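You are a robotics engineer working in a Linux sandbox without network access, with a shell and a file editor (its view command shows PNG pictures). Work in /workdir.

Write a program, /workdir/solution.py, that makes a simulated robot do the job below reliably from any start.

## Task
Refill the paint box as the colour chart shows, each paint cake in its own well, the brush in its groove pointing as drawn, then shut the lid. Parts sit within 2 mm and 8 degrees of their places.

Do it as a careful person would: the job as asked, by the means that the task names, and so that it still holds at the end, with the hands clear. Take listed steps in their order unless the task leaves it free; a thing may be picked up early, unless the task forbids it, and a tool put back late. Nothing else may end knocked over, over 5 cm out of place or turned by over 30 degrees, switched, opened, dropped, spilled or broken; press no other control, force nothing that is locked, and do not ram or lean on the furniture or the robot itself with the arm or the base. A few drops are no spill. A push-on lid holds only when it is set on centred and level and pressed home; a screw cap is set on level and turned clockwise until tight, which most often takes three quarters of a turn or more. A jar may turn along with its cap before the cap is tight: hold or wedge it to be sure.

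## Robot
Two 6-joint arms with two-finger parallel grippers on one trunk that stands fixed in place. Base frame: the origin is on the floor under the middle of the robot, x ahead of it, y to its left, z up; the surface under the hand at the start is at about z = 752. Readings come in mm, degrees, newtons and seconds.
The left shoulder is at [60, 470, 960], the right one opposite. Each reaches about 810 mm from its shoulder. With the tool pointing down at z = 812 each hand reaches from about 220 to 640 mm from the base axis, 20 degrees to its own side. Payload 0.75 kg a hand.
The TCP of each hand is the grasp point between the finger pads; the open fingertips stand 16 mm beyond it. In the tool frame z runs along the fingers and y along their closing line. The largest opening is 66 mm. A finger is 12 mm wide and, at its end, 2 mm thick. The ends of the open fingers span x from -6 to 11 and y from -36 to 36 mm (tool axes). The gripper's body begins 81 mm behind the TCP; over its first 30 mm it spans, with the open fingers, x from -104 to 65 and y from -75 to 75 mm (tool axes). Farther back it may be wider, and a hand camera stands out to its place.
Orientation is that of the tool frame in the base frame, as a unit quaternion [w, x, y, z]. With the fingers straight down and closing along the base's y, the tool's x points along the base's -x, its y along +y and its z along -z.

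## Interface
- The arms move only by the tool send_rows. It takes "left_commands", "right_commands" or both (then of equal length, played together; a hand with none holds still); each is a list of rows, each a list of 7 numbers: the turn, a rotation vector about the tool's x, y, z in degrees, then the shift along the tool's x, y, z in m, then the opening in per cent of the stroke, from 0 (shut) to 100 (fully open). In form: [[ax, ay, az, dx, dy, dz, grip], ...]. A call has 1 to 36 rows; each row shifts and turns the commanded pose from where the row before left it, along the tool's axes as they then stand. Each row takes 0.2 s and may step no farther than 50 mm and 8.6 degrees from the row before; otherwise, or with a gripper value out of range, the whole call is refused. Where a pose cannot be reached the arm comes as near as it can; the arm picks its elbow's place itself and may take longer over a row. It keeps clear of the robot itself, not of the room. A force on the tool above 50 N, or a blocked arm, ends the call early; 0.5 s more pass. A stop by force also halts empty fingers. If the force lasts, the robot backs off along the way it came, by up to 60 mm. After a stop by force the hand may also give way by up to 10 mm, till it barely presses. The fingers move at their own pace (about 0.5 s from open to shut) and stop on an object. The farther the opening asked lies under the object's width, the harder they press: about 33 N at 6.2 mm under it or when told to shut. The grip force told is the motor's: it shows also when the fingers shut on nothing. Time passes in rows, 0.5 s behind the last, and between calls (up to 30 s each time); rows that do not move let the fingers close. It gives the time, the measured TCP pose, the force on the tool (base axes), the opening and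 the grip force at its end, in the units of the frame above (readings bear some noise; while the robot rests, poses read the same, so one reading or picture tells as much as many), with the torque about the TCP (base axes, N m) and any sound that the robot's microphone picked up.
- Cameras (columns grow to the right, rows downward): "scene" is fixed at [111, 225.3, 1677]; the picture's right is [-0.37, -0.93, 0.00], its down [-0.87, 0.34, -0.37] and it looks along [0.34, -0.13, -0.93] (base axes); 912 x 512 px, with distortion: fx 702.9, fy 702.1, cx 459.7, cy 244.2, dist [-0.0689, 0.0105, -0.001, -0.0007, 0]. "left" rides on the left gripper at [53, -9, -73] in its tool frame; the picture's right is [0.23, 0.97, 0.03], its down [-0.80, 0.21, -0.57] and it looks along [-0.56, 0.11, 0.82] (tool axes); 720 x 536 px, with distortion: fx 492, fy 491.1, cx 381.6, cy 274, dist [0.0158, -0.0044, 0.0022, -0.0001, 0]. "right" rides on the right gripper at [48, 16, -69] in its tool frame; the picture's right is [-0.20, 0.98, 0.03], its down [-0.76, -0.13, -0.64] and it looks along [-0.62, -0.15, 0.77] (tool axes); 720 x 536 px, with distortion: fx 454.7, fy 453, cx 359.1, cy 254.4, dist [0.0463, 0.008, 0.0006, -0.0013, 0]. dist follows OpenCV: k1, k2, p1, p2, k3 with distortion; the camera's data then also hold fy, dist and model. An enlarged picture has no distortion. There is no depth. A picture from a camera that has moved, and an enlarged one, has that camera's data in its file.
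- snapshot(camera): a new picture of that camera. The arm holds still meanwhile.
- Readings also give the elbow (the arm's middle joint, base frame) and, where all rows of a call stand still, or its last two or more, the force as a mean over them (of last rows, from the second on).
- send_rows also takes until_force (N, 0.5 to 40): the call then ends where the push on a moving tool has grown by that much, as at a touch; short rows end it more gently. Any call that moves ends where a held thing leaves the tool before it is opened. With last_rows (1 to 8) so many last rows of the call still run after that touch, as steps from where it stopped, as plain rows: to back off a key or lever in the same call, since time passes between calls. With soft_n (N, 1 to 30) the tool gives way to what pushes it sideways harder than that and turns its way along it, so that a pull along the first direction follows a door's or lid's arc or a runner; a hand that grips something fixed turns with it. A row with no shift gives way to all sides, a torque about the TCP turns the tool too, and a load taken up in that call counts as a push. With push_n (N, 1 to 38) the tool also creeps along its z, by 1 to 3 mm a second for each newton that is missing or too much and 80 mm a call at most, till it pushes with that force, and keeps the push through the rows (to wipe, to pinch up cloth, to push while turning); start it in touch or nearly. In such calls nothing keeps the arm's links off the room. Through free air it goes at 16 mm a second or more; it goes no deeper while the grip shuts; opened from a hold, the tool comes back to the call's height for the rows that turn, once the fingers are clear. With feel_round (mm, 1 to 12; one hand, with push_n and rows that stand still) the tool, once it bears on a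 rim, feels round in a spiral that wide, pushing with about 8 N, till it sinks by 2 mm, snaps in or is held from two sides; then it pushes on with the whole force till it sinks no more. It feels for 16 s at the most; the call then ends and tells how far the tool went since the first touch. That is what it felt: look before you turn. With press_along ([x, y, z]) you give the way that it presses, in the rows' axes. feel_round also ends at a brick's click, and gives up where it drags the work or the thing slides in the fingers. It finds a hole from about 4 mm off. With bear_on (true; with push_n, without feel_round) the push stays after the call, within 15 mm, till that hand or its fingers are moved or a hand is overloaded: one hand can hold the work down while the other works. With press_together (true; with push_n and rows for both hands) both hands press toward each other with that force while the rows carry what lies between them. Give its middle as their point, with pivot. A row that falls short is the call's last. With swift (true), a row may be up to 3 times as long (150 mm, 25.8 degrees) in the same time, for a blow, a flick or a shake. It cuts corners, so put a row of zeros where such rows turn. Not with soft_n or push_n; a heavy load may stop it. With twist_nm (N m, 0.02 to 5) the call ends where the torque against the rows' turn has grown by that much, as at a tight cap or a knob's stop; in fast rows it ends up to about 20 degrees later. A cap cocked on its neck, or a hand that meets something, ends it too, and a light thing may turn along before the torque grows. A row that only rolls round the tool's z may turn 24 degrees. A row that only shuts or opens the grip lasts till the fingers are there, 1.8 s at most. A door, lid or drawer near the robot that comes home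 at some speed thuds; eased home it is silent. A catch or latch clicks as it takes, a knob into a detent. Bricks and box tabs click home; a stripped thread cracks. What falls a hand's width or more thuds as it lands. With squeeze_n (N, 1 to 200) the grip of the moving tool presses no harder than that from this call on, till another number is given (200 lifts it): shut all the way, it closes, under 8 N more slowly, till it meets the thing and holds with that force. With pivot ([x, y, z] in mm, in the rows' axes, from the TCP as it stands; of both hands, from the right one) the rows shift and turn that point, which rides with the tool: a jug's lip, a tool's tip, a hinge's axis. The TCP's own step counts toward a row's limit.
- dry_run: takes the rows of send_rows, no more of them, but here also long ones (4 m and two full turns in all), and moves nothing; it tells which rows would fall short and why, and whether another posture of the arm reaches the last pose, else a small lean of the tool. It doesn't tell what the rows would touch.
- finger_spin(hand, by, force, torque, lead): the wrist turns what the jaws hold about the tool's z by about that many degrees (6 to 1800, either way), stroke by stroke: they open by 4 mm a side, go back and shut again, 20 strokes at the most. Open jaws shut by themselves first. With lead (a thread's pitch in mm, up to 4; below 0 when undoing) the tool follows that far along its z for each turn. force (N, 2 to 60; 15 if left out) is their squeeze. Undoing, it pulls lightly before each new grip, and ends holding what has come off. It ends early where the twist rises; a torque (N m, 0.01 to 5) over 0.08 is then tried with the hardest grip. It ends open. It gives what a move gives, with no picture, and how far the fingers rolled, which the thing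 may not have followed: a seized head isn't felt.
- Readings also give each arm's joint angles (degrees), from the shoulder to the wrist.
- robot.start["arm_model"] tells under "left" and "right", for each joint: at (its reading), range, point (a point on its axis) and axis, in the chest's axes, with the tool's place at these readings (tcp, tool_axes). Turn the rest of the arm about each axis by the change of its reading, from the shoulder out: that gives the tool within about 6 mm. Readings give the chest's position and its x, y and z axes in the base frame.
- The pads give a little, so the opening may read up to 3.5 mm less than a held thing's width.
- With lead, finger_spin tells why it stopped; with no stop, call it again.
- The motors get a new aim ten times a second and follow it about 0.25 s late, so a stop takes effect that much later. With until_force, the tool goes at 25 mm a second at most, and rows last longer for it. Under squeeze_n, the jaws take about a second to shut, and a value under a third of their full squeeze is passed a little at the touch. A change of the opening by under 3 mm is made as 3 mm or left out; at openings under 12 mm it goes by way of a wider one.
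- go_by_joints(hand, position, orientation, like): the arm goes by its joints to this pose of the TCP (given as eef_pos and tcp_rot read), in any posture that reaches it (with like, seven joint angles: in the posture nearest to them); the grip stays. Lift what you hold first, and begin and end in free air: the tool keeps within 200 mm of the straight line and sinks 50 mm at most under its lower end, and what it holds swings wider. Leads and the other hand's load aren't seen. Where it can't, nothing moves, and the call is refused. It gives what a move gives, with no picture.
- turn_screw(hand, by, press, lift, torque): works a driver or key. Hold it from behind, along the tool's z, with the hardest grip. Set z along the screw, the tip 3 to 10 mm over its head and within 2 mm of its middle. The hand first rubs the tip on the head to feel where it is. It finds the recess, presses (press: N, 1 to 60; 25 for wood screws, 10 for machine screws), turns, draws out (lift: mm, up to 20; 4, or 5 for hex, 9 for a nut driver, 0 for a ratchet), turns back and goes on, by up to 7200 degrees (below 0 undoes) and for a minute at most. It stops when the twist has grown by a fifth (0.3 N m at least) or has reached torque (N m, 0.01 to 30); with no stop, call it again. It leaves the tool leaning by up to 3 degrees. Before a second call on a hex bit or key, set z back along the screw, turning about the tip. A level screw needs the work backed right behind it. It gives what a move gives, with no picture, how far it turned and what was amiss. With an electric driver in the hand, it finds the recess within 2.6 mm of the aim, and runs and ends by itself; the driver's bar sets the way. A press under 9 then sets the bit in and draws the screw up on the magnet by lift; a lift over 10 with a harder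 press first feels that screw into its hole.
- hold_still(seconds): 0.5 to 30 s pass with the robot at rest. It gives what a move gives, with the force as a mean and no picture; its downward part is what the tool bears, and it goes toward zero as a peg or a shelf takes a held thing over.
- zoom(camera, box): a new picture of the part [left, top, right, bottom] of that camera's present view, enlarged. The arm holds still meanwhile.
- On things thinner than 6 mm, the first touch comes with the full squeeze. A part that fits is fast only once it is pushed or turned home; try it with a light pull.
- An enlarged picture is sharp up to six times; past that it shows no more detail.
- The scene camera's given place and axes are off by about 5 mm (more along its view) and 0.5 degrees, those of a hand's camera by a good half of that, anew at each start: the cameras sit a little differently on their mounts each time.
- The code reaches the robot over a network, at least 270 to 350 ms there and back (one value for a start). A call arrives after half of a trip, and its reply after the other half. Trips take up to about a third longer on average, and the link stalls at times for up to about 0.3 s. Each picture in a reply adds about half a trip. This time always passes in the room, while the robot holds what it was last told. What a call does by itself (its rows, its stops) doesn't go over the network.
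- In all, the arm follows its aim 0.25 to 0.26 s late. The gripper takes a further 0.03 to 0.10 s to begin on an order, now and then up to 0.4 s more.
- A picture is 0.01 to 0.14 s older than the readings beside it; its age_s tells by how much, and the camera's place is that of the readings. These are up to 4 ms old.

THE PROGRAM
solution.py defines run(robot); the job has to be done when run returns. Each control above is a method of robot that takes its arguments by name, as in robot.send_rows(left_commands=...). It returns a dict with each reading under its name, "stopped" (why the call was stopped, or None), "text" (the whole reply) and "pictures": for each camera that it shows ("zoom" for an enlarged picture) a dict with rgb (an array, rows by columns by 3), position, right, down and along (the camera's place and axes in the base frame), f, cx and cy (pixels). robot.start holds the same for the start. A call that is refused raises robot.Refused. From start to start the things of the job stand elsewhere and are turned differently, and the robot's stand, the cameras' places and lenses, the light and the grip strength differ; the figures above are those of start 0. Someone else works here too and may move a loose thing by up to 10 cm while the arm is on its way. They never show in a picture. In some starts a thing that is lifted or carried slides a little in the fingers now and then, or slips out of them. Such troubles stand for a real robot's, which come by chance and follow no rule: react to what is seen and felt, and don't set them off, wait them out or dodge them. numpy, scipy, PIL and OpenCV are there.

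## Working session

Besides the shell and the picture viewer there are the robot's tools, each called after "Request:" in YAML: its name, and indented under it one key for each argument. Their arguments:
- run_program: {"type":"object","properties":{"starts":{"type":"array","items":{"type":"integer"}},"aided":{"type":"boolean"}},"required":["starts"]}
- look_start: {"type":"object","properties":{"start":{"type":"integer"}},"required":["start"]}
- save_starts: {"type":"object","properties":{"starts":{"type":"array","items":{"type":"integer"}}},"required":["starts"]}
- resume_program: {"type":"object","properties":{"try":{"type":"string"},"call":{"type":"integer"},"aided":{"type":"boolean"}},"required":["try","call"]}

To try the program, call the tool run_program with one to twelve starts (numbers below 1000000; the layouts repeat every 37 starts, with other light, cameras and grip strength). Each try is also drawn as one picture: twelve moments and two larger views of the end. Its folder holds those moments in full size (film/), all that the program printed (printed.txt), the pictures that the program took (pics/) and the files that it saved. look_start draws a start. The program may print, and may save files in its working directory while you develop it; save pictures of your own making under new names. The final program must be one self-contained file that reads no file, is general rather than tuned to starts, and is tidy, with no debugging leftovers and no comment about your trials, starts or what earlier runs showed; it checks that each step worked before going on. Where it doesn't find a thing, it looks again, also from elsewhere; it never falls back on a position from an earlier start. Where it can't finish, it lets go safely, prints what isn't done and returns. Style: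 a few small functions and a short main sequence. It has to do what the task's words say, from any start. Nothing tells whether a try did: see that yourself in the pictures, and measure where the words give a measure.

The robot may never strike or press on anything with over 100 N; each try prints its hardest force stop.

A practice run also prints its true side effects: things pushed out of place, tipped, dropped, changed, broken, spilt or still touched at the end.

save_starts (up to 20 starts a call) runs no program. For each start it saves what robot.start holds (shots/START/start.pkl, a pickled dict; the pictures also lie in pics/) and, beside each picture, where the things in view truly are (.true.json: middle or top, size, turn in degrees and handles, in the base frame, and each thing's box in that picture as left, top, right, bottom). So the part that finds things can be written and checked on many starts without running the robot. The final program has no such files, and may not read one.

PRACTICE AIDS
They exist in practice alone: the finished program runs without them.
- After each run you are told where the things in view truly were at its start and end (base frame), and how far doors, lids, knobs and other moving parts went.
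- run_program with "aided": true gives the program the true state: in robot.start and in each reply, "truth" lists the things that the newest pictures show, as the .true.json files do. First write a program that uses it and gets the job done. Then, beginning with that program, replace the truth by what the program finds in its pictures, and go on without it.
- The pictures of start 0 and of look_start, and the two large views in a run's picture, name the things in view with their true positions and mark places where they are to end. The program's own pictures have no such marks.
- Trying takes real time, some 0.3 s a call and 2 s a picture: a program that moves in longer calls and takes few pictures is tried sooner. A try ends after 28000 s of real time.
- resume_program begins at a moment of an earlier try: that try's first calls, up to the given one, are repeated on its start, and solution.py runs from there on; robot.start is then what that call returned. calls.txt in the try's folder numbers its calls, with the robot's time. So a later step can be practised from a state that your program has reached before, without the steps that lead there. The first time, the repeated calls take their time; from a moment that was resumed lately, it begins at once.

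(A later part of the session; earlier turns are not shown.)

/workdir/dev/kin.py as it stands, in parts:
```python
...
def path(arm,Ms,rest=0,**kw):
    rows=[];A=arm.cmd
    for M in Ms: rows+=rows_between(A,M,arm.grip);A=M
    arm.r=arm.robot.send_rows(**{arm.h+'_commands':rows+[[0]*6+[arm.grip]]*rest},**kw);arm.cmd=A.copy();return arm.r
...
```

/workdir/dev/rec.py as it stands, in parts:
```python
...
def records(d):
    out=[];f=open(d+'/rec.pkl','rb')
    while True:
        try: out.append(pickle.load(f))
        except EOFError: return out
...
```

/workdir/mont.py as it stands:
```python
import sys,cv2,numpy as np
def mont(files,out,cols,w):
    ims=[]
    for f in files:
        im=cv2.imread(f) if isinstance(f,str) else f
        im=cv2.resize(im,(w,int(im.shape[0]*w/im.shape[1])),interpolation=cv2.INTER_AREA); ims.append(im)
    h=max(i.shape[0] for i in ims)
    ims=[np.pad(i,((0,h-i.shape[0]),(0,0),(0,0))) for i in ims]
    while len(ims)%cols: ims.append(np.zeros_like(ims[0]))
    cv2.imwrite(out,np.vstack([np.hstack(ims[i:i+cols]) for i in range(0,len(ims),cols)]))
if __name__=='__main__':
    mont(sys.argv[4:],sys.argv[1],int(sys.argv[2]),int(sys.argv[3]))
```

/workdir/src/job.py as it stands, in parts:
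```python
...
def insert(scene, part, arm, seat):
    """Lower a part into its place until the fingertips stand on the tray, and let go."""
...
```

Request:
run_program:
  starts: [0,3,5,7,8,12,20,29]
  aided: true

```text
start 0: the program ran to its end; ended at 1908 s after 1155 calls; force stops 0; side effects: paint box on the floor; cake yellow on the floor; cake dark blue on the floor; pocket brush on the floor; cake green is still touched; picture: runs/025_start0/film.png
truly, at the start (base frame, mm): watercolour paint box middle [426.0, 161.0, 760.0], turned 90.0 degrees; light green paint cake middle [401.0, -178.0, 755.0], turned 24.0 degrees; white paint cake middle [497.0, -190.0, 755.0], turned 103.0 degrees; dark green paint cake middle [459.0, 47.0, 755.0], turned 137.0 degrees; yellow paint cake middle [505.0, -104.0, 755.0], turned -171.0 degrees; ochre paint cake middle [440.0, -68.0, 755.0], turned -35.0 degrees; scarlet paint cake middle [468.0, -31.0, 755.0], turned -170.0 degrees; light brown paint cake middle [560.0, -160.0, 755.0], turned -20.0 degrees; crimson paint cake middle [469.0, -147.0, 755.0], turned -115.0 degrees; dark brown paint cake middle [397.0, 37.0, 755.0], turned 93.0 degrees; bright blue paint cake middle [425.0, -25.0, 755.0], turned 43.0 degrees; black paint cake middle [394.0, -83.0, 755.0], turned 33.0 degrees; dark blue paint cake middle [560.0, -97.0, 755.0], turned 78.0 degrees; pocket paintbrush middle [435.0, 306.0, 754.0], turned 12.0 degrees; paint box lid middle [499.0, 161.0, 805.0], turned to 122.0 degrees (shut 0.0, open 122.0); colour chart middle [643.0, 163.0, 887.0], turned -88.0 degrees
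truly, at the end (base frame, mm): 
truly, parts that move: paint box lid turns from 0 (shut) to 122 (open) degrees: 122 at the start, 122 to 122 on the way, 122 at the end
Trying again: paint cake 8 was not gripped
Trying again: paint cake 8 was not gripped
Trying again: paint cake 3 could not be lined up
Trying again: paint cake 9 could not be lined up
Trying again: paint cake 10 was not gripped
[ WARN:0@1789.619] global loadsave.cpp:1063 imwrite_ Unsupported depth image for selected encoder is fallbacked to CV_8U.
Not done: the lid did not click shut

start 3: the program ran to its end; ended at 798 s after 448 calls; force stops 0; side effects: none; picture: runs/025_start3/film.png
truly, at the start (base frame, mm): watercolour paint box middle [366.0, 128.0, 753.0], turned 79.0 degrees; light green paint cake middle [321.0, -223.0, 748.0], turned -162.0 degrees; white paint cake middle [447.0, -246.0, 748.0], turned 102.0 degrees; dark green paint cake middle [269.0, -158.0, 748.0], turned 60.0 degrees; yellow paint cake middle [459.0, -179.0, 748.0], turned 153.0 degrees; ochre paint cake middle [392.0, -92.0, 748.0], turned -75.0 degrees; scarlet paint cake middle [346.0, -20.0, 748.0], turned -161.0 degrees; light brown paint cake middle [318.0, -158.0, 748.0], turned 134.0 degrees; crimson paint cake middle [404.0, -127.0, 748.0], turned -106.0 degrees; dark brown paint cake middle [309.0, -111.0, 748.0], turned -163.0 degrees; bright blue paint cake middle [362.0, -244.0, 748.0], turned -114.0 degrees; black paint cake middle [368.0, -141.0, 748.0], turned 40.0 degrees; dark blue paint cake middle [347.0, -67.0, 748.0], turned 13.0 degrees; pocket paintbrush middle [431.0, 295.0, 746.0], turned -20.0 degrees; paint box lid middle [438.0, 114.0, 799.0],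 turned to 122.0 degrees (shut 0.0, open 122.0); colour chart middle [554.0, 61.0, 879.0], turned -95.0 degrees
truly, at the end (base frame, mm): watercolour paint box middle [368.0, 126.0, 753.0], turned 78.0 degrees; white paint cake middle [447.0, -246.0, 748.0], turned 102.0 degrees; dark green paint cake middle [269.0, -158.0, 748.0], turned 60.0 degrees; ochre paint cake middle [290.0, 180.0, 748.0], turned 165.0 degrees; scarlet paint cake middle [284.0, 129.0, 748.0], turned 180.0 degrees; light brown paint cake middle [318.0, -158.0, 748.0], turned 134.0 degrees; crimson paint cake middle [404.0, -127.0, 748.0], turned -106.0 degrees; dark brown paint cake middle [309.0, -111.0, 748.0], turned -163.0 degrees; bright blue paint cake middle [362.0, -244.0, 748.0], turned -114.0 degrees; black paint cake middle [368.0, -141.0, 748.0], turned 40.0 degrees; dark blue paint cake middle [377.0, 73.0, 755.0], turned 79.0 degrees; pocket paintbrush middle [431.0, 295.0, 746.0], turned -20.0 degrees; rinsing bowl middle [509.0, -526.0, 773.0], turned -66.0 degrees; sponge middle [524.0, -366.0, 762.0]; bauble card middle [560.0, 467.0, 745.0], turned -53.0 degrees; fine paintbrush middle [702.0, -408.0, 834.0], turned 114.0 degrees
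truly, parts that move: paint box lid turns from 0 (shut) to 122 (open) degrees: 122 at the start, 122 to 122 on the way, 122 at the end
Trying again: paint cake 3 was not gripped
Trying again: paint cake 3 could not be lined up
Trying again: paint cake 9 could not be lined up
Trying again: paint cake 9 could not be lined up
Not done: the left arm was stopped: stopped in row 21 (left hand): the held thing left the tool; the commanded pose is now the measured one

start 5: the program crashed; ended at 780 s after 490 calls; force stops 0; side effects: none; picture: runs/025_start5/film.png
truly, at the start (base frame, mm): watercolour paint box middle [533.0, 167.0, 760.0], turned 91.0 degrees; light green paint cake middle [518.0, -117.0, 755.0], turned 135.0 degrees; white paint cake middle [398.0, -106.0, 755.0], turned -171.0 degrees; dark green paint cake middle [483.0, -51.0, 755.0], turned 26.0 degrees; yellow paint cake middle [389.0, -185.0, 755.0], turned -41.0 degrees; ochre paint cake middle [509.0, -239.0, 755.0], turned -18.0 degrees; scarlet paint cake middle [432.0, -94.0, 755.0], turned 156.0 degrees; light brown paint cake middle [551.0, -55.0, 755.0], turned -153.0 degrees; crimson paint cake middle [541.0, -163.0, 755.0], turned 126.0 degrees; dark brown paint cake middle [470.0, -202.0, 755.0], turned 12.0 degrees; bright blue paint cake middle [420.0, -26.0, 755.0], turned -56.0 degrees; black paint cake middle [428.0, 39.0, 755.0], turned 64.0 degrees; dark blue paint cake middle [461.0, -156.0, 755.0], turned -19.0 degrees; pocket paintbrush middle [527.0, 341.0, 754.0], turned 24.0 degrees; paint box lid middle [610.0, 169.0, 808.0], turned to 122.0 degrees (shut 0.0, open 122.0); colour chart middle [715.0, 71.0, 886.0], turned -105.0 degrees
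truly, at the end (base frame, mm): watercolour paint box middle [534.0, 167.0, 760.0], turned 91.0 degrees; light green paint cake middle [518.0, -117.0, 755.0], turned 135.0 degrees; white paint cake middle [398.0, -106.0, 755.0], turned -171.0 degrees; dark green paint cake middle [521.0, 198.0, 762.0], turned 91.0 degrees; yellow paint cake middle [389.0, -185.0, 755.0], turned -41.0 degrees; ochre paint cake middle [509.0, -239.0, 755.0], turned -18.0 degrees; scarlet paint cake middle [432.0, -94.0, 755.0], turned 156.0 degrees; light brown paint cake middle [454.0, 103.0, 755.0], turned -180.0 degrees; crimson paint cake middle [541.0, -163.0, 755.0], turned 126.0 degrees; dark brown paint cake middle [470.0, -202.0, 755.0], turned 12.0 degrees; bright blue paint cake middle [420.0, -26.0, 755.0], turned -56.0 degrees; black paint cake middle [452.0, 148.0, 755.0], turned -180.0 degrees; dark blue paint cake middle [461.0, -156.0, 755.0], turned -19.0 degrees; pocket paintbrush middle [527.0, 341.0, 754.0], turned 24.0 degrees; paint box lid middle [610.0, 168.0, 808.0], turned to 122.0 degrees (shut 0.0, open 122.0); colour chart middle [715.0, 71.0, 886.0], turned -105.0 degrees
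truly, parts that move: paint box lid turns from 0 (shut) to 122 (open) degrees: 122 at the start, 122 to 122 on the way, 122 at the end
Trying again: paint cake 12 could not be lined up
Trying again: paint cake 12 could not be lined up
Trying again: paint cake 10 could not be lined up
Trying again: paint cake 8 could not be lined up
Not done: row 3 steps farther than a row can; nothing moved
Traceback (most recent call last):
  File "solution.py", line 4, in run
    R=dev.begin(robot);dev.hooks(R);job.run(R)
                                    ~~~~~~~^^^
  File "/workdir/src/job.py", line 225, in run
    park(scene, scene.busy)
    ~~~~^^^^^^^^^^^^^^^^^^^
  File "/workdir/src/plan.py", line 67, in park
    travel(scene, arm, shift(300, 470 * arm.sign, 1020) @ DOWN)
    ~~~~~~^^^^^^^^^^^^^^^^^^^^^^^^^^^^^^^^^^^^^^^^^^^^^^^^^^^^^
  File "/workdir/src/plan.py", line 52, in travel
    arm.move(*over, goal, speed=0.6 if short else 1)
    ~~~~~~~~^^^^^^^^^^^^^^^^^^^^^^^^^^^^^^^^^^^^^^^^
  File "/workdir/src/base.py", line 246, in move
    self.drive([q for a, b in zip(stops, stops[1:]) for q in self.leg(a, b, speed)])
    ~~~~~~~~~~^^^^^^^^^^^^^^^^^^^^^^^^^^^^^^^^^^^^^^^^^^^^^^^^^^^^^^^^^^^^^^^^^^^^^^
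  File "/workdir/src/base.py", line 237, in drive
    self.send(steps)
    ~~~~~~~~~^^^^^^^
  File "/workdir/src/base.py", line 199, in send
    self.read(self.robot.send_rows(**{self.side + "_commands": rows[first:first + 36]}, **options))
              ~~~~~~~~~~~~~~~~~~~~^^^^^^^^^^^^^^^^^^^^^^^^^^^^^^^^^^^^^^^^^^^^^^^^^^^^^^^^^^^^^^^^
  File "/workdir/dev/rec.py", line 10, in call
    try: r=getattr(s._r,name)(**kw)
           ~~~~~~~~~~~~~~~~~~^^^^^^
Refused: row 1 steps farther than a row can; nothing moved

start 7: the program crashed; ended at 1652 s after 1014 calls; force stops 0; side effects: pocket brush is still touched; picture: runs/025_start7/film.png
truly, at the start (base frame, mm): watercolour paint box middle [305.0, 38.0, 763.0], turned 81.0 degrees; light green paint cake middle [270.0, -204.0, 758.0], turned 171.0 degrees; white paint cake middle [349.0, -255.0, 758.0], turned 62.0 degrees; dark green paint cake middle [299.0, -289.0, 758.0], turned -117.0 degrees; yellow paint cake middle [201.0, -247.0, 758.0], turned 115.0 degrees; ochre paint cake middle [229.0, -157.0, 758.0], turned 166.0 degrees; scarlet paint cake middle [232.0, -92.0, 758.0], turned -170.0 degrees; light brown paint cake middle [323.0, -71.0, 758.0], turned 17.0 degrees; crimson paint cake middle [302.0, -229.0, 758.0], turned -24.0 degrees; dark brown paint cake middle [338.0, -146.0, 758.0], turned -162.0 degrees; bright blue paint cake middle [276.0, -70.0, 758.0], turned 170.0 degrees; black paint cake middle [287.0, -126.0, 758.0], turned 177.0 degrees; dark blue paint cake middle [349.0, -209.0, 758.0], turned -115.0 degrees; pocket paintbrush middle [376.0, 319.0, 757.0], turned 105.0 degrees; paint box lid middle [380.0, 26.0, 811.0], turned to 122.0 degrees (shut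 0.0, open 122.0); colour chart middle [512.0, 27.0, 890.0], turned -98.0 degrees
truly, at the end (base frame, mm): watercolour paint box middle [315.0, 58.0, 763.0], turned 81.0 degrees; light green paint cake middle [310.0, 111.0, 766.0], turned 80.0 degrees; white paint cake middle [343.0, 106.0, 766.0], turned -100.0 degrees; dark green paint cake middle [307.0, 91.0, 766.0], turned 80.0 degrees; yellow paint cake middle [340.0, 85.0, 766.0], turned -99.0 degrees; ochre paint cake middle [305.0, 70.0, 766.0], turned 81.0 degrees; scarlet paint cake middle [337.0, 65.0, 766.0], turned -99.0 degrees; light brown paint cake middle [300.0, 50.0, 766.0], turned 80.0 degrees; crimson paint cake middle [333.0, 44.0, 766.0], turned -100.0 degrees; dark brown paint cake middle [298.0, 29.0, 766.0], turned 81.0 degrees; bright blue paint cake middle [330.0, 24.0, 766.0], turned 80.0 degrees; black paint cake middle [294.0, 9.0, 766.0], turned 81.0 degrees; dark blue paint cake middle [328.0, 4.0, 766.0], turned 81.0 degrees; pocket paintbrush middle [274.0, 26.0, 884.0], turned 81.0 degrees; paint box lid middle [390.0, 46.0, 811.0], turned to 122.0 degrees (shut 0.0, open 122.0); colour chart middle [512.0, 27.0, 890.0], turned -98.0 degrees
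truly, parts that move: paint box lid turns from 0 (shut) to 122 (open) degrees: 122 at the start, 122 to 122 on the way, 122 at the end
Trying again: paint cake 10 could not be lined up
Trying again: paint cake 10 could not be lined up
Trying again: paint cake 1 could not be lined up
Trying again: paint cake 2 could not be lined up
Trying again: paint cake 8 is not where it was
[ WARN:0@1750.526] global loadsave.cpp:1063 imwrite_ Unsupported depth image for selected encoder is fallbacked to CV_8U.
Not done: row 3 steps farther than a row can; nothing moved
Traceback (most recent call last):
  File "solution.py", line 4, in run
    R=dev.begin(robot);dev.hooks(R);job.run(R)
                                    ~~~~~~~^^^
  File "/workdir/src/job.py", line 225, in run
    park(scene, scene.busy)
    ~~~~^^^^^^^^^^^^^^^^^^^
  File "/workdir/src/plan.py", line 67, in park
    travel(scene, arm, shift(300, 470 * arm.sign, 1020) @ DOWN)
    ~~~~~~^^^^^^^^^^^^^^^^^^^^^^^^^^^^^^^^^^^^^^^^^^^^^^^^^^^^^
  File "/workdir/src/plan.py", line 52, in travel
    arm.move(*over, goal, speed=0.6 if short else 1)
    ~~~~~~~~^^^^^^^^^^^^^^^^^^^^^^^^^^^^^^^^^^^^^^^^
  File "/workdir/src/base.py", line 246, in move
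    self.drive([q for a, b in zip(stops, stops[1:]) for q in self.leg(a, b, speed)])
    ~~~~~~~~~~^^^^^^^^^^^^^^^^^^^^^^^^^^^^^^^^^^^^^^^^^^^^^^^^^^^^^^^^^^^^^^^^^^^^^^
  File "/workdir/src/base.py", line 237, in drive
    self.send(steps)
    ~~~~~~~~~^^^^^^^
  File "/workdir/src/base.py", line 199, in send
    self.read(self.robot.send_rows(**{self.side + "_commands": rows[first:first + 36]}, **options))
              ~~~~~~~~~~~~~~~~~~~~^^^^^^^^^^^^^^^^^^^^^^^^^^^^^^^^^^^^^^^^^^^^^^^^^^^^^^^^^^^^^^^^
  File "/workdir/dev/rec.py", line 10, in call
    try: r=getattr(s._r,name)(**kw)
           ~~~~~~~~~~~~~~~~~~^^^^^^
Refused: row 1 steps farther than a row can; nothing moved

start 8: the program crashed; ended at 514 s after 270 calls; force stops 0; side effects: none; picture: runs/025_start8/film.png
truly, at the start (base frame, mm): watercolour paint box middle [442.0, 174.0, 753.0], turned -67.0 degrees; light green paint cake middle [388.0, -167.0, 747.0], turned 1.0 degrees; white paint cake middle [333.0, -107.0, 747.0], turned -168.0 degrees; dark green paint cake middle [401.0, -105.0, 747.0], turned -13.0 degrees; yellow paint cake middle [326.0, 9.0, 747.0], turned -11.0 degrees; ochre paint cake middle [483.0, -41.0, 747.0], turned 164.0 degrees; scarlet paint cake middle [434.0, -154.0, 747.0], turned -11.0 degrees; light brown paint cake middle [361.0, -9.0, 747.0], turned -162.0 degrees; crimson paint cake middle [448.0, 55.0, 747.0], turned 166.0 degrees; dark brown paint cake middle [389.0, -62.0, 747.0], turned -106.0 degrees; bright blue paint cake middle [323.0, -49.0, 747.0], turned 61.0 degrees; black paint cake middle [479.0, -147.0, 747.0], turned -60.0 degrees; dark blue paint cake middle [449.0, -77.0, 747.0], turned -73.0 degrees; pocket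 paintbrush middle [500.0, 284.0, 746.0], turned -30.0 degrees; paint box lid middle [372.0, 145.0, 800.0], turned to 122.0 degrees (shut 0.0, open 122.0); colour chart middle [624.0, 133.0, 879.0], turned -98.0 degrees
truly, at the end (base frame, mm): watercolour paint box middle [434.0, 174.0, 753.0], turned -59.0 degrees; light green paint cake middle [388.0, -167.0, 747.0], turned 1.0 degrees; white paint cake middle [333.0, -107.0, 747.0], turned -168.0 degrees; dark green paint cake middle [401.0, -105.0, 747.0], turned -13.0 degrees; yellow paint cake middle [355.0, -16.0, 747.0], turned -12.0 degrees; ochre paint cake middle [483.0, -41.0, 747.0], turned 164.0 degrees; scarlet paint cake middle [434.0, -154.0, 747.0], turned -11.0 degrees; light brown paint cake middle [334.0, -4.0, 747.0], turned -102.0 degrees; crimson paint cake middle [407.0, -31.0, 747.0], turned 166.0 degrees; dark brown paint cake middle [389.0, -62.0, 747.0], turned -106.0 degrees; bright blue paint cake middle [323.0, -49.0, 747.0], turned 61.0 degrees; black paint cake middle [479.0, -147.0, 747.0], turned -60.0 degrees; dark blue paint cake middle [449.0, -77.0, 747.0], turned -73.0 degrees; pocket paintbrush middle [500.0, 284.0, 746.0], turned -30.0 degrees; paint box lid middle [368.0, 134.0, 800.0], turned to 122.0 degrees (shut 0.0, open 122.0); rinsing bowl middle [603.0, -450.0, 775.0], turned -64.0 degrees
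truly, parts that move: paint box lid turns from 0 (shut) to 122 (open) degrees: 122 at the start, 122 to 122 on the way, 122 at the end
Trying again: paint cake 4 is not where it was
Trying again: the fingers did not get down beside paint cake 2
Trying again: paint cake 9 is not where it was
Trying again: the fingers did not get down beside paint cake 2
Not done: row 4 steps farther than a row can; nothing moved
Traceback (most recent call last):
  File "solution.py", line 4, in run
    R=dev.begin(robot);dev.hooks(R);job.run(R)
                                    ~~~~~~~^^^
  File "/workdir/src/job.py", line 225, in run
    park(scene, scene.busy)
    ~~~~^^^^^^^^^^^^^^^^^^^
  File "/workdir/src/plan.py", line 67, in park
    travel(scene, arm, shift(300, 470 * arm.sign, 1020) @ DOWN)
    ~~~~~~^^^^^^^^^^^^^^^^^^^^^^^^^^^^^^^^^^^^^^^^^^^^^^^^^^^^^
  File "/workdir/src/plan.py", line 52, in travel
    arm.move(*over, goal, speed=0.6 if short else 1)
    ~~~~~~~~^^^^^^^^^^^^^^^^^^^^^^^^^^^^^^^^^^^^^^^^
  File "/workdir/src/base.py", line 246, in move
    self.drive([q for a, b in zip(stops, stops[1:]) for q in self.leg(a, b, speed)])
    ~~~~~~~~~~^^^^^^^^^^^^^^^^^^^^^^^^^^^^^^^^^^^^^^^^^^^^^^^^^^^^^^^^^^^^^^^^^^^^^^
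  File "/workdir/src/base.py", line 237, in drive
    self.send(steps)
    ~~~~~~~~~^^^^^^^
  File "/workdir/src/base.py", line 199, in send
    self.read(self.robot.send_rows(**{self.side + "_commands": rows[first:first + 36]}, **options))
              ~~~~~~~~~~~~~~~~~~~~^^^^^^^^^^^^^^^^^^^^^^^^^^^^^^^^^^^^^^^^^^^^^^^^^^^^^^^^^^^^^^^^
  File "/workdir/dev/rec.py", line 10, in call
    try: r=getattr(s._r,name)(**kw)
           ~~~~~~~~~~~~~~~~~~^^^^^^
Refused: row 1 steps farther than a row can; nothing moved

start 12: the program crashed; ended at 2375 s after 1396 calls; force stops 0; side effects: pocket brush is still touched; picture: runs/025_start12/film.png
truly, at the start (base frame, mm): watercolour paint box middle [483.0, 65.0, 758.0], turned 43.0 degrees; light green paint cake middle [546.0, -97.0, 753.0], turned 169.0 degrees; white paint cake middle [374.0, -227.0, 753.0], turned -145.0 degrees; dark green paint cake middle [410.0, -114.0, 753.0], turned -62.0 degrees; yellow paint cake middle [434.0, -147.0, 753.0], turned 89.0 degrees; ochre paint cake middle [496.0, -73.0, 753.0], turned 121.0 degrees; scarlet paint cake middle [531.0, -129.0, 753.0], turned 73.0 degrees; light brown paint cake middle [425.0, -24.0, 753.0], turned -21.0 degrees; crimson paint cake middle [475.0, -263.0, 753.0], turned 85.0 degrees; dark brown paint cake middle [511.0, -280.0, 753.0], turned -4.0 degrees; bright blue paint cake middle [376.0, -174.0, 753.0], turned -158.0 degrees; black paint cake middle [511.0, -220.0, 753.0], turned 48.0 degrees; dark blue paint cake middle [482.0, -118.0, 753.0], turned 175.0 degrees; pocket paintbrush middle [461.0, 221.0, 752.0], turned 60.0 degrees; paint box lid middle [531.0, 13.0, 802.0], turned to 122.0 degrees (shut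 0.0, open 122.0); colour chart middle [677.0, 35.0, 885.0], turned -100.0 degrees
truly, at the end (base frame, mm): watercolour paint box middle [494.0, 44.0, 758.0], turned 45.0 degrees; light green paint cake middle [546.0, -97.0, 753.0], turned 169.0 degrees; white paint cake middle [541.0, 65.0, 760.0], turned -135.0 degrees; dark green paint cake middle [506.0, 72.0, 760.0], turned -135.0 degrees; yellow paint cake middle [528.0, 51.0, 760.0], turned -135.0 degrees; ochre paint cake middle [493.0, 58.0, 760.0], turned -135.0 degrees; scarlet paint cake middle [515.0, 37.0, 760.0], turned -135.0 degrees; light brown paint cake middle [479.0, 44.0, 760.0], turned 45.0 degrees; crimson paint cake middle [500.0, 24.0, 760.0], turned -135.0 degrees; dark brown paint cake middle [465.0, 31.0, 760.0], turned 45.0 degrees; bright blue paint cake middle [487.0, 10.0, 760.0], turned -135.0 degrees; black paint cake middle [452.0, 17.0, 760.0], turned -135.0 degrees; dark blue paint cake middle [474.0, -4.0, 760.0], turned -135.0 degrees; pocket paintbrush middle [447.0, 36.0, 878.0], turned 46.0 degrees; paint box lid middle [545.0, -6.0, 802.0], turned to 122.0 degrees (shut 0.0, open 122.0); colour chart middle [677.0, 35.0, 885.0], turned -100.0 degrees
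truly, parts that move: paint box lid turns from 0 (shut) to 122 (open) degrees: 122 at the start, 122 to 122 on the way, 122 at the end
Trying again: paint cake 10 is not where it was
Trying again: paint cake 9 could not be lined up
Trying again: paint cake 6 could not be lined up
Trying again: paint cake 3 could not be lined up
Trying again: paint cake 12 could not be lined up
Trying again: paint cake 4 is not where it was
Trying again: paint cake 12 is not where it was
Trying again: paint cake 12 was not gripped
Trying again: paint cake 4 could not be lined up
Trying again: the brush is not where it was
[ WARN:0@2438.870] global loadsave.cpp:1063 imwrite_ Unsupported depth image for selected encoder is fallbacked to CV_8U.
Not done: row 3 steps farther than a row can; nothing moved
Traceback (most recent call last):
  File "solution.py", line 4, in run
    R=dev.begin(robot);dev.hooks(R);job.run(R)
                                    ~~~~~~~^^^
  File "/workdir/src/job.py", line 225, in run
    park(scene, scene.busy)
    ~~~~^^^^^^^^^^^^^^^^^^^
  File "/workdir/src/plan.py", line 67, in park
    travel(scene, arm, shift(300, 470 * arm.sign, 1020) @ DOWN)
    ~~~~~~^^^^^^^^^^^^^^^^^^^^^^^^^^^^^^^^^^^^^^^^^^^^^^^^^^^^^
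  File "/workdir/src/plan.py", line 52, in travel
    arm.move(*over, goal, speed=0.6 if short else 1)
    ~~~~~~~~^^^^^^^^^^^^^^^^^^^^^^^^^^^^^^^^^^^^^^^^
  File "/workdir/src/base.py", line 246, in move
    self.drive([q for a, b in zip(stops, stops[1:]) for q in self.leg(a, b, speed)])
    ~~~~~~~~~~^^^^^^^^^^^^^^^^^^^^^^^^^^^^^^^^^^^^^^^^^^^^^^^^^^^^^^^^^^^^^^^^^^^^^^
  File "/workdir/src/base.py", line 237, in drive
    self.send(steps)
    ~~~~~~~~~^^^^^^^
  File "/workdir/src/base.py", line 199, in send
    self.read(self.robot.send_rows(**{self.side + "_commands": rows[first:first + 36]}, **options))
              ~~~~~~~~~~~~~~~~~~~~^^^^^^^^^^^^^^^^^^^^^^^^^^^^^^^^^^^^^^^^^^^^^^^^^^^^^^^^^^^^^^^^
  File "/workdir/dev/rec.py", line 10, in call
    try: r=getattr(s._r,name)(**kw)
           ~~~~~~~~~~~~~~~~~~^^^^^^
Refused: row 1 steps farther than a row can; nothing moved

start 20: the program ran to its end; ended at 1834 s after 1125 calls; force stops 0; side effects: none; picture: runs/025_start20/film.png
truly, at the start (base frame, mm): watercolour paint box middle [421.0, 228.0, 755.0], turned 97.0 degrees; light green paint cake middle [385.0, 124.0, 750.0], turned 84.0 degrees; white paint cake middle [393.0, 62.0, 750.0], turned -88.0 degrees; dark green paint cake middle [530.0, 147.0, 750.0], turned -168.0 degrees; yellow paint cake middle [542.0, -66.0, 750.0], turned 53.0 degrees; ochre paint cake middle [413.0, 29.0, 750.0], turned 126.0 degrees; scarlet paint cake middle [492.0, 135.0, 750.0], turned 74.0 degrees; light brown paint cake middle [517.0, 87.0, 750.0], turned -15.0 degrees; crimson paint cake middle [563.0, -19.0, 750.0], turned -157.0 degrees; dark brown paint cake middle [448.0, 54.0, 750.0], turned 60.0 degrees; bright blue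 paint cake middle [397.0, -49.0, 750.0], turned 7.0 degrees; black paint cake middle [438.0, 108.0, 750.0], turned 87.0 degrees; dark blue paint cake middle [485.0, -25.0, 750.0], turned -139.0 degrees; pocket paintbrush middle [439.0, 416.0, 749.0], turned -31.0 degrees; paint box lid middle [494.0, 237.0, 801.0], turned to 122.0 degrees (shut 0.0, open 122.0); colour chart middle [640.0, 264.0, 882.0], turned -86.0 degrees
truly, at the end (base frame, mm): watercolour paint box middle [499.0, 270.0, 755.0], turned 91.0 degrees; light green paint cake middle [485.0, 320.0, 758.0], turned -89.0 degrees; white paint cake middle [517.0, 321.0, 758.0], turned -89.0 degrees; dark green paint cake middle [488.0, 300.0, 758.0], turned -89.0 degrees; yellow paint cake middle [518.0, 301.0, 758.0], turned 91.0 degrees; ochre paint cake middle [488.0, 280.0, 758.0], turned 91.0 degrees; scarlet paint cake middle [518.0, 281.0, 758.0], turned 91.0 degrees; light brown paint cake middle [486.0, 260.0, 758.0], turned -89.0 degrees; crimson paint cake middle [520.0, 261.0, 758.0], turned -89.0 degrees; dark brown paint cake middle [487.0, 239.0, 758.0], turned 91.0 degrees; bright blue paint cake middle [519.0, 240.0, 758.0], turned 92.0 degrees; black paint cake middle [487.0, 220.0, 758.0], turned -88.0 degrees; dark blue paint cake middle [521.0, 220.0, 758.0], turned -89.0 degrees; pocket paintbrush middle [466.0, 270.0, 760.0], turned 91.0 degrees; paint box lid middle [573.0, 271.0, 801.0], turned to 122.0 degrees (shut 0.0, open 122.0); colour chart middle [641.0, 264.0, 882.0], turned -86.0 degrees
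truly, parts that move: paint box lid turns from 0 (shut) to 122 (open) degrees: 122 at the start, 119.6 to 122 on the way, 122 at the end
Trying again: the paint box has moved
Trying again: paint cake 3 could not be lined up
Trying again: paint cake 10 was not gripped
Trying again: paint cake 10 could not be lined up
Trying again: paint cake 2 could not be lined up
[ WARN:0@1772.286] global loadsave.cpp:1063 imwrite_ Unsupported depth image for selected encoder is fallbacked to CV_8U.
Trying again: the brush could not be lined up
Not done: the lid could not be lowered

start 29: the program ran to its end; ended at 1549 s after 904 calls; force stops 0; side effects: none; picture: runs/025_start29/film.png
truly, at the start (base frame, mm): watercolour paint box middle [426.0, 271.0, 752.0], turned -168.0 degrees; light green paint cake middle [487.0, 59.0, 747.0], turned 93.0 degrees; white paint cake middle [534.0, 164.0, 747.0], turned 29.0 degrees; dark green paint cake middle [504.0, 138.0, 747.0], turned 34.0 degrees; yellow paint cake middle [526.0, -69.0, 747.0], turned 178.0 degrees; ochre paint cake middle [520.0, 21.0, 747.0], turned 110.0 degrees; scarlet paint cake middle [399.0, 84.0, 747.0], turned -180.0 degrees; light brown paint cake middle [539.0, 75.0, 747.0], turned 81.0 degrees; crimson paint cake middle [576.0, 14.0, 747.0], turned 167.0 degrees; dark brown paint cake middle [442.0, 76.0, 747.0], turned -175.0 degrees; bright blue paint cake middle [460.0, -36.0, 747.0], turned 177.0 degrees; black paint cake middle [608.0, -17.0, 747.0], turned 95.0 degrees; dark blue paint cake middle [463.0, 126.0, 747.0], turned 49.0 degrees; pocket paintbrush middle [408.0, 416.0, 746.0], turned -117.0 degrees; paint box lid middle [411.0, 344.0, 799.0],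 turned to 122.0 degrees (shut 0.0, open 122.0); colour chart middle [631.0, 320.0, 879.0], turned -79.0 degrees
truly, at the end (base frame, mm): watercolour paint box middle [477.0, 93.0, 752.0], turned -171.0 degrees; colour chart middle [631.0, 320.0, 879.0], turned -79.0 degrees; felt pen middle [637.0, 571.0, 751.0], turned -81.0 degrees
truly, parts that move: paint box lid turns from 0 (shut) to 122 (open) degrees: 122 at the start, -0 to 122 on the way, -0 at the end
[ WARN:0@1336.103] global loadsave.cpp:1063 imwrite_ Unsupported depth image for selected encoder is fallbacked to CV_8U.
Trying again: the brush could not be lined up
```

```bash
cd /workdir; for s in 0 29 20; do echo == $s; sed -n '/SAVED full/,$p' runs/025_start$s/log.txt | cut -c1-150; done; cat > t38.py <<'EOF'
import sys;sys.path.insert(0,'dev')
from h import *
run=sys.argv[1];a,b=map(int,sys.argv[2:4]);names=sys.argv[4:]
R=[r for r in rec.records('runs/'+run) if not isinstance(r[2],str)]
for n in range(a,min(b+1,len(R))):
    name,kw,r=R[n];side=kw.get('hand') or kw.get('camera') or ('left' if 'left_commands' in kw else 'right')
    T=' '.join('%s %s y%d t%s'%(t['name'][:5],np.int32(t['centre']),t.get('yaw',0),t.get('tilt')) for t in r.get('truth',[]) if any(t['name'].startswith(k) for k in names))
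    if side+'_eef_pos' in r: print(n,name[:4],side[0],len(kw.get(side+'_commands',[])),kw.get('push_n',''),r[side+'_eef_pos'],np.int32(r[side+'_ft_force']),r[side+'_grip_width'],r.get('heard') or '',T)
    else: print(n,name[:4],T)
EOF
n=$(grep "SAVED full" runs/025_start0/log.txt | cut -d' ' -f1); python t38.py 025_start0 $n $((n+12)) water
```

```text
== 0
1129 SAVED full
1131   box [0.80 -0.19 -0.52 -0.12 0.44 -0.03] 0.79 0.02 0.04
1131 SWEEP 0.08 44.00
1133   box [0.65 0.34 0.37 0.08 0.19 -0.01] 0.47 0.01 0.03
1138   box [2.22 -0.01 -1.97 -0.01 -0.38 -2.16] 0.03 0.79 0.40
1138   BOX SEARCH [-0.73 -105.01 0.22 0.11 0.02 0.66] 0.45 0.00 0.03
1140   box [-0.08 0.14 -0.05 0.13 0.08 0.00] 0.98 0.02 0.03
1140 SWEEP 0.08 44.00
1142   box [0.10 0.27 -0.12 -0.03 -0.11 -0.00] 0.47 0.00 0.03
1147   box [6.07 3.06 -14.58 -0.03 0.13 1.55] 0.09 0.73 0.36
1147   BOX SEARCH [144.35 4.58 4.79 0.71 -1.11 9.64] 0.12 0.88 0.28
1150    press 11.69 [0.70 -0.50 3.00] 0.00
1151    press 11.81 [0.10 0.00 2.40] 0.00
1152    press 12.70 [1.60 0.80 2.80] 0.00
1152   pressed 4 {None, 'thud, thud, thud, thud'} [-0.84 -0.30 -26.70]
== 29
865 SAVED full
867   box [0.01 -0.14 -0.56 -0.10 0.31 -0.03] 0.78 0.03 0.04
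867 SWEEP 0.08 44.00
869   box [0.63 -0.44 0.73 -0.08 0.23 -0.01] 0.38 0.02 0.04
874   box [-1.54 1.71 1.59 0.35 0.12 -2.34] 0.03 0.68 0.38
874   BOX SEARCH [4.26 -109.22 -0.48 0.05 -0.20 0.63] 0.36 0.01 0.04
876   box [-0.76 0.22 0.86 -0.08 0.37 -0.01] 0.97 0.03 0.04
876 SWEEP 0.08 44.00
878   box [0.51 -0.28 -0.72 -0.01 -0.27 -0.00] 0.38 0.02 0.04
883   box [-1.92 -4.03 8.24 0.13 -0.04 0.37] 0.02 0.66 0.37
883   BOX SEARCH [4.42 -108.93 -0.06 0.11 0.03 0.27] 0.35 0.01 0.04
885   box [-0.64 -0.03 0.48 -0.06 0.26 0.01] 0.96 0.04 0.04
885 SWEEP 0.65 44.00
887   box [-0.04 0.41 -0.85 -0.05 -0.30 -0.07] 0.63 0.01 0.06
892   box [0.00 -0.00 0.00 -0.00 0.00 0.00] 0.00 0.68 0.38
892   BOX SEARCH [-102.67 -20.01 -14.22 0.91 -1.92 -175.98] 0.08 0.80 0.24
896    press 1.90 [1.00 -1.20 6.90] 0.00
896   pressed 4 {None} [1.79 0.12 2.55]
897    press 0.81 [-5.00 3.90 13.10] 0.00
898    press -0.00 [-5.20 5.70 12.80] 0.00
898   pressed 12 {None} [3.20 -3.23 1.74]
899    press 2.74 [-1.80 1.10 16.00] 0.00
900    press 23.04 [4.80 -5.00 11.20] 0.00
901    press 0.10 [-11.40 11.20 21.90] 0.00
901   pressed 20 {None, 'click'} [-0.44 -7.35 -24.14]
== 20
1122 SAVED full
1124   box [0.56 -3.02 0.16 -0.24 0.18 -0.12] 0.81 0.03 0.06
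1124 SWEEP inf None
1129 hold r 0  [303.9, -462.1, 1020.8] [ 0  0 -3] 38.4  water [435 142 760] y90 t0
1130 send l 9  [451.7, 160.4, 931.5] [ 0  0 -3] 12.8  water [435 142 760] y90 t0
1131 snap water [435 142 760] y90 t0
1132 send l 35  [520.1, 142.7, 886.7] [-6  4  0] 43.9  water [435 142 760] y90 t0
1133 snap water [435 142 760] y90 t0
1134 send l 6  [519.6, 141.5, 840.8] [0 0 2] 43.9  water [435 142 760] y90 t0
1135 send l 28  [410.5, 143.1, 808.0] [ 1 -1  3] 44.1  water [331 142 760] y90 t0
1136 send l 7  [410.2, 142.5, 868.4] [ 0 -1 -4] 43.9  water [330 143 760] y91 t0
1137 snap water [330 143 760] y91 t0
1138 snap water [330 143 760] y91 t0
1139 send l 8  [322.6, 173.7, 932.6] [ 4 -5  0] 43.9  water [330 143 760] y91 t0
1140 snap water [330 143 760] y91 t0
1141 send l 8  [415.8, 143.2, 887.3] [-5  4  0] 43.9  water [330 143 760] y91 t0
```

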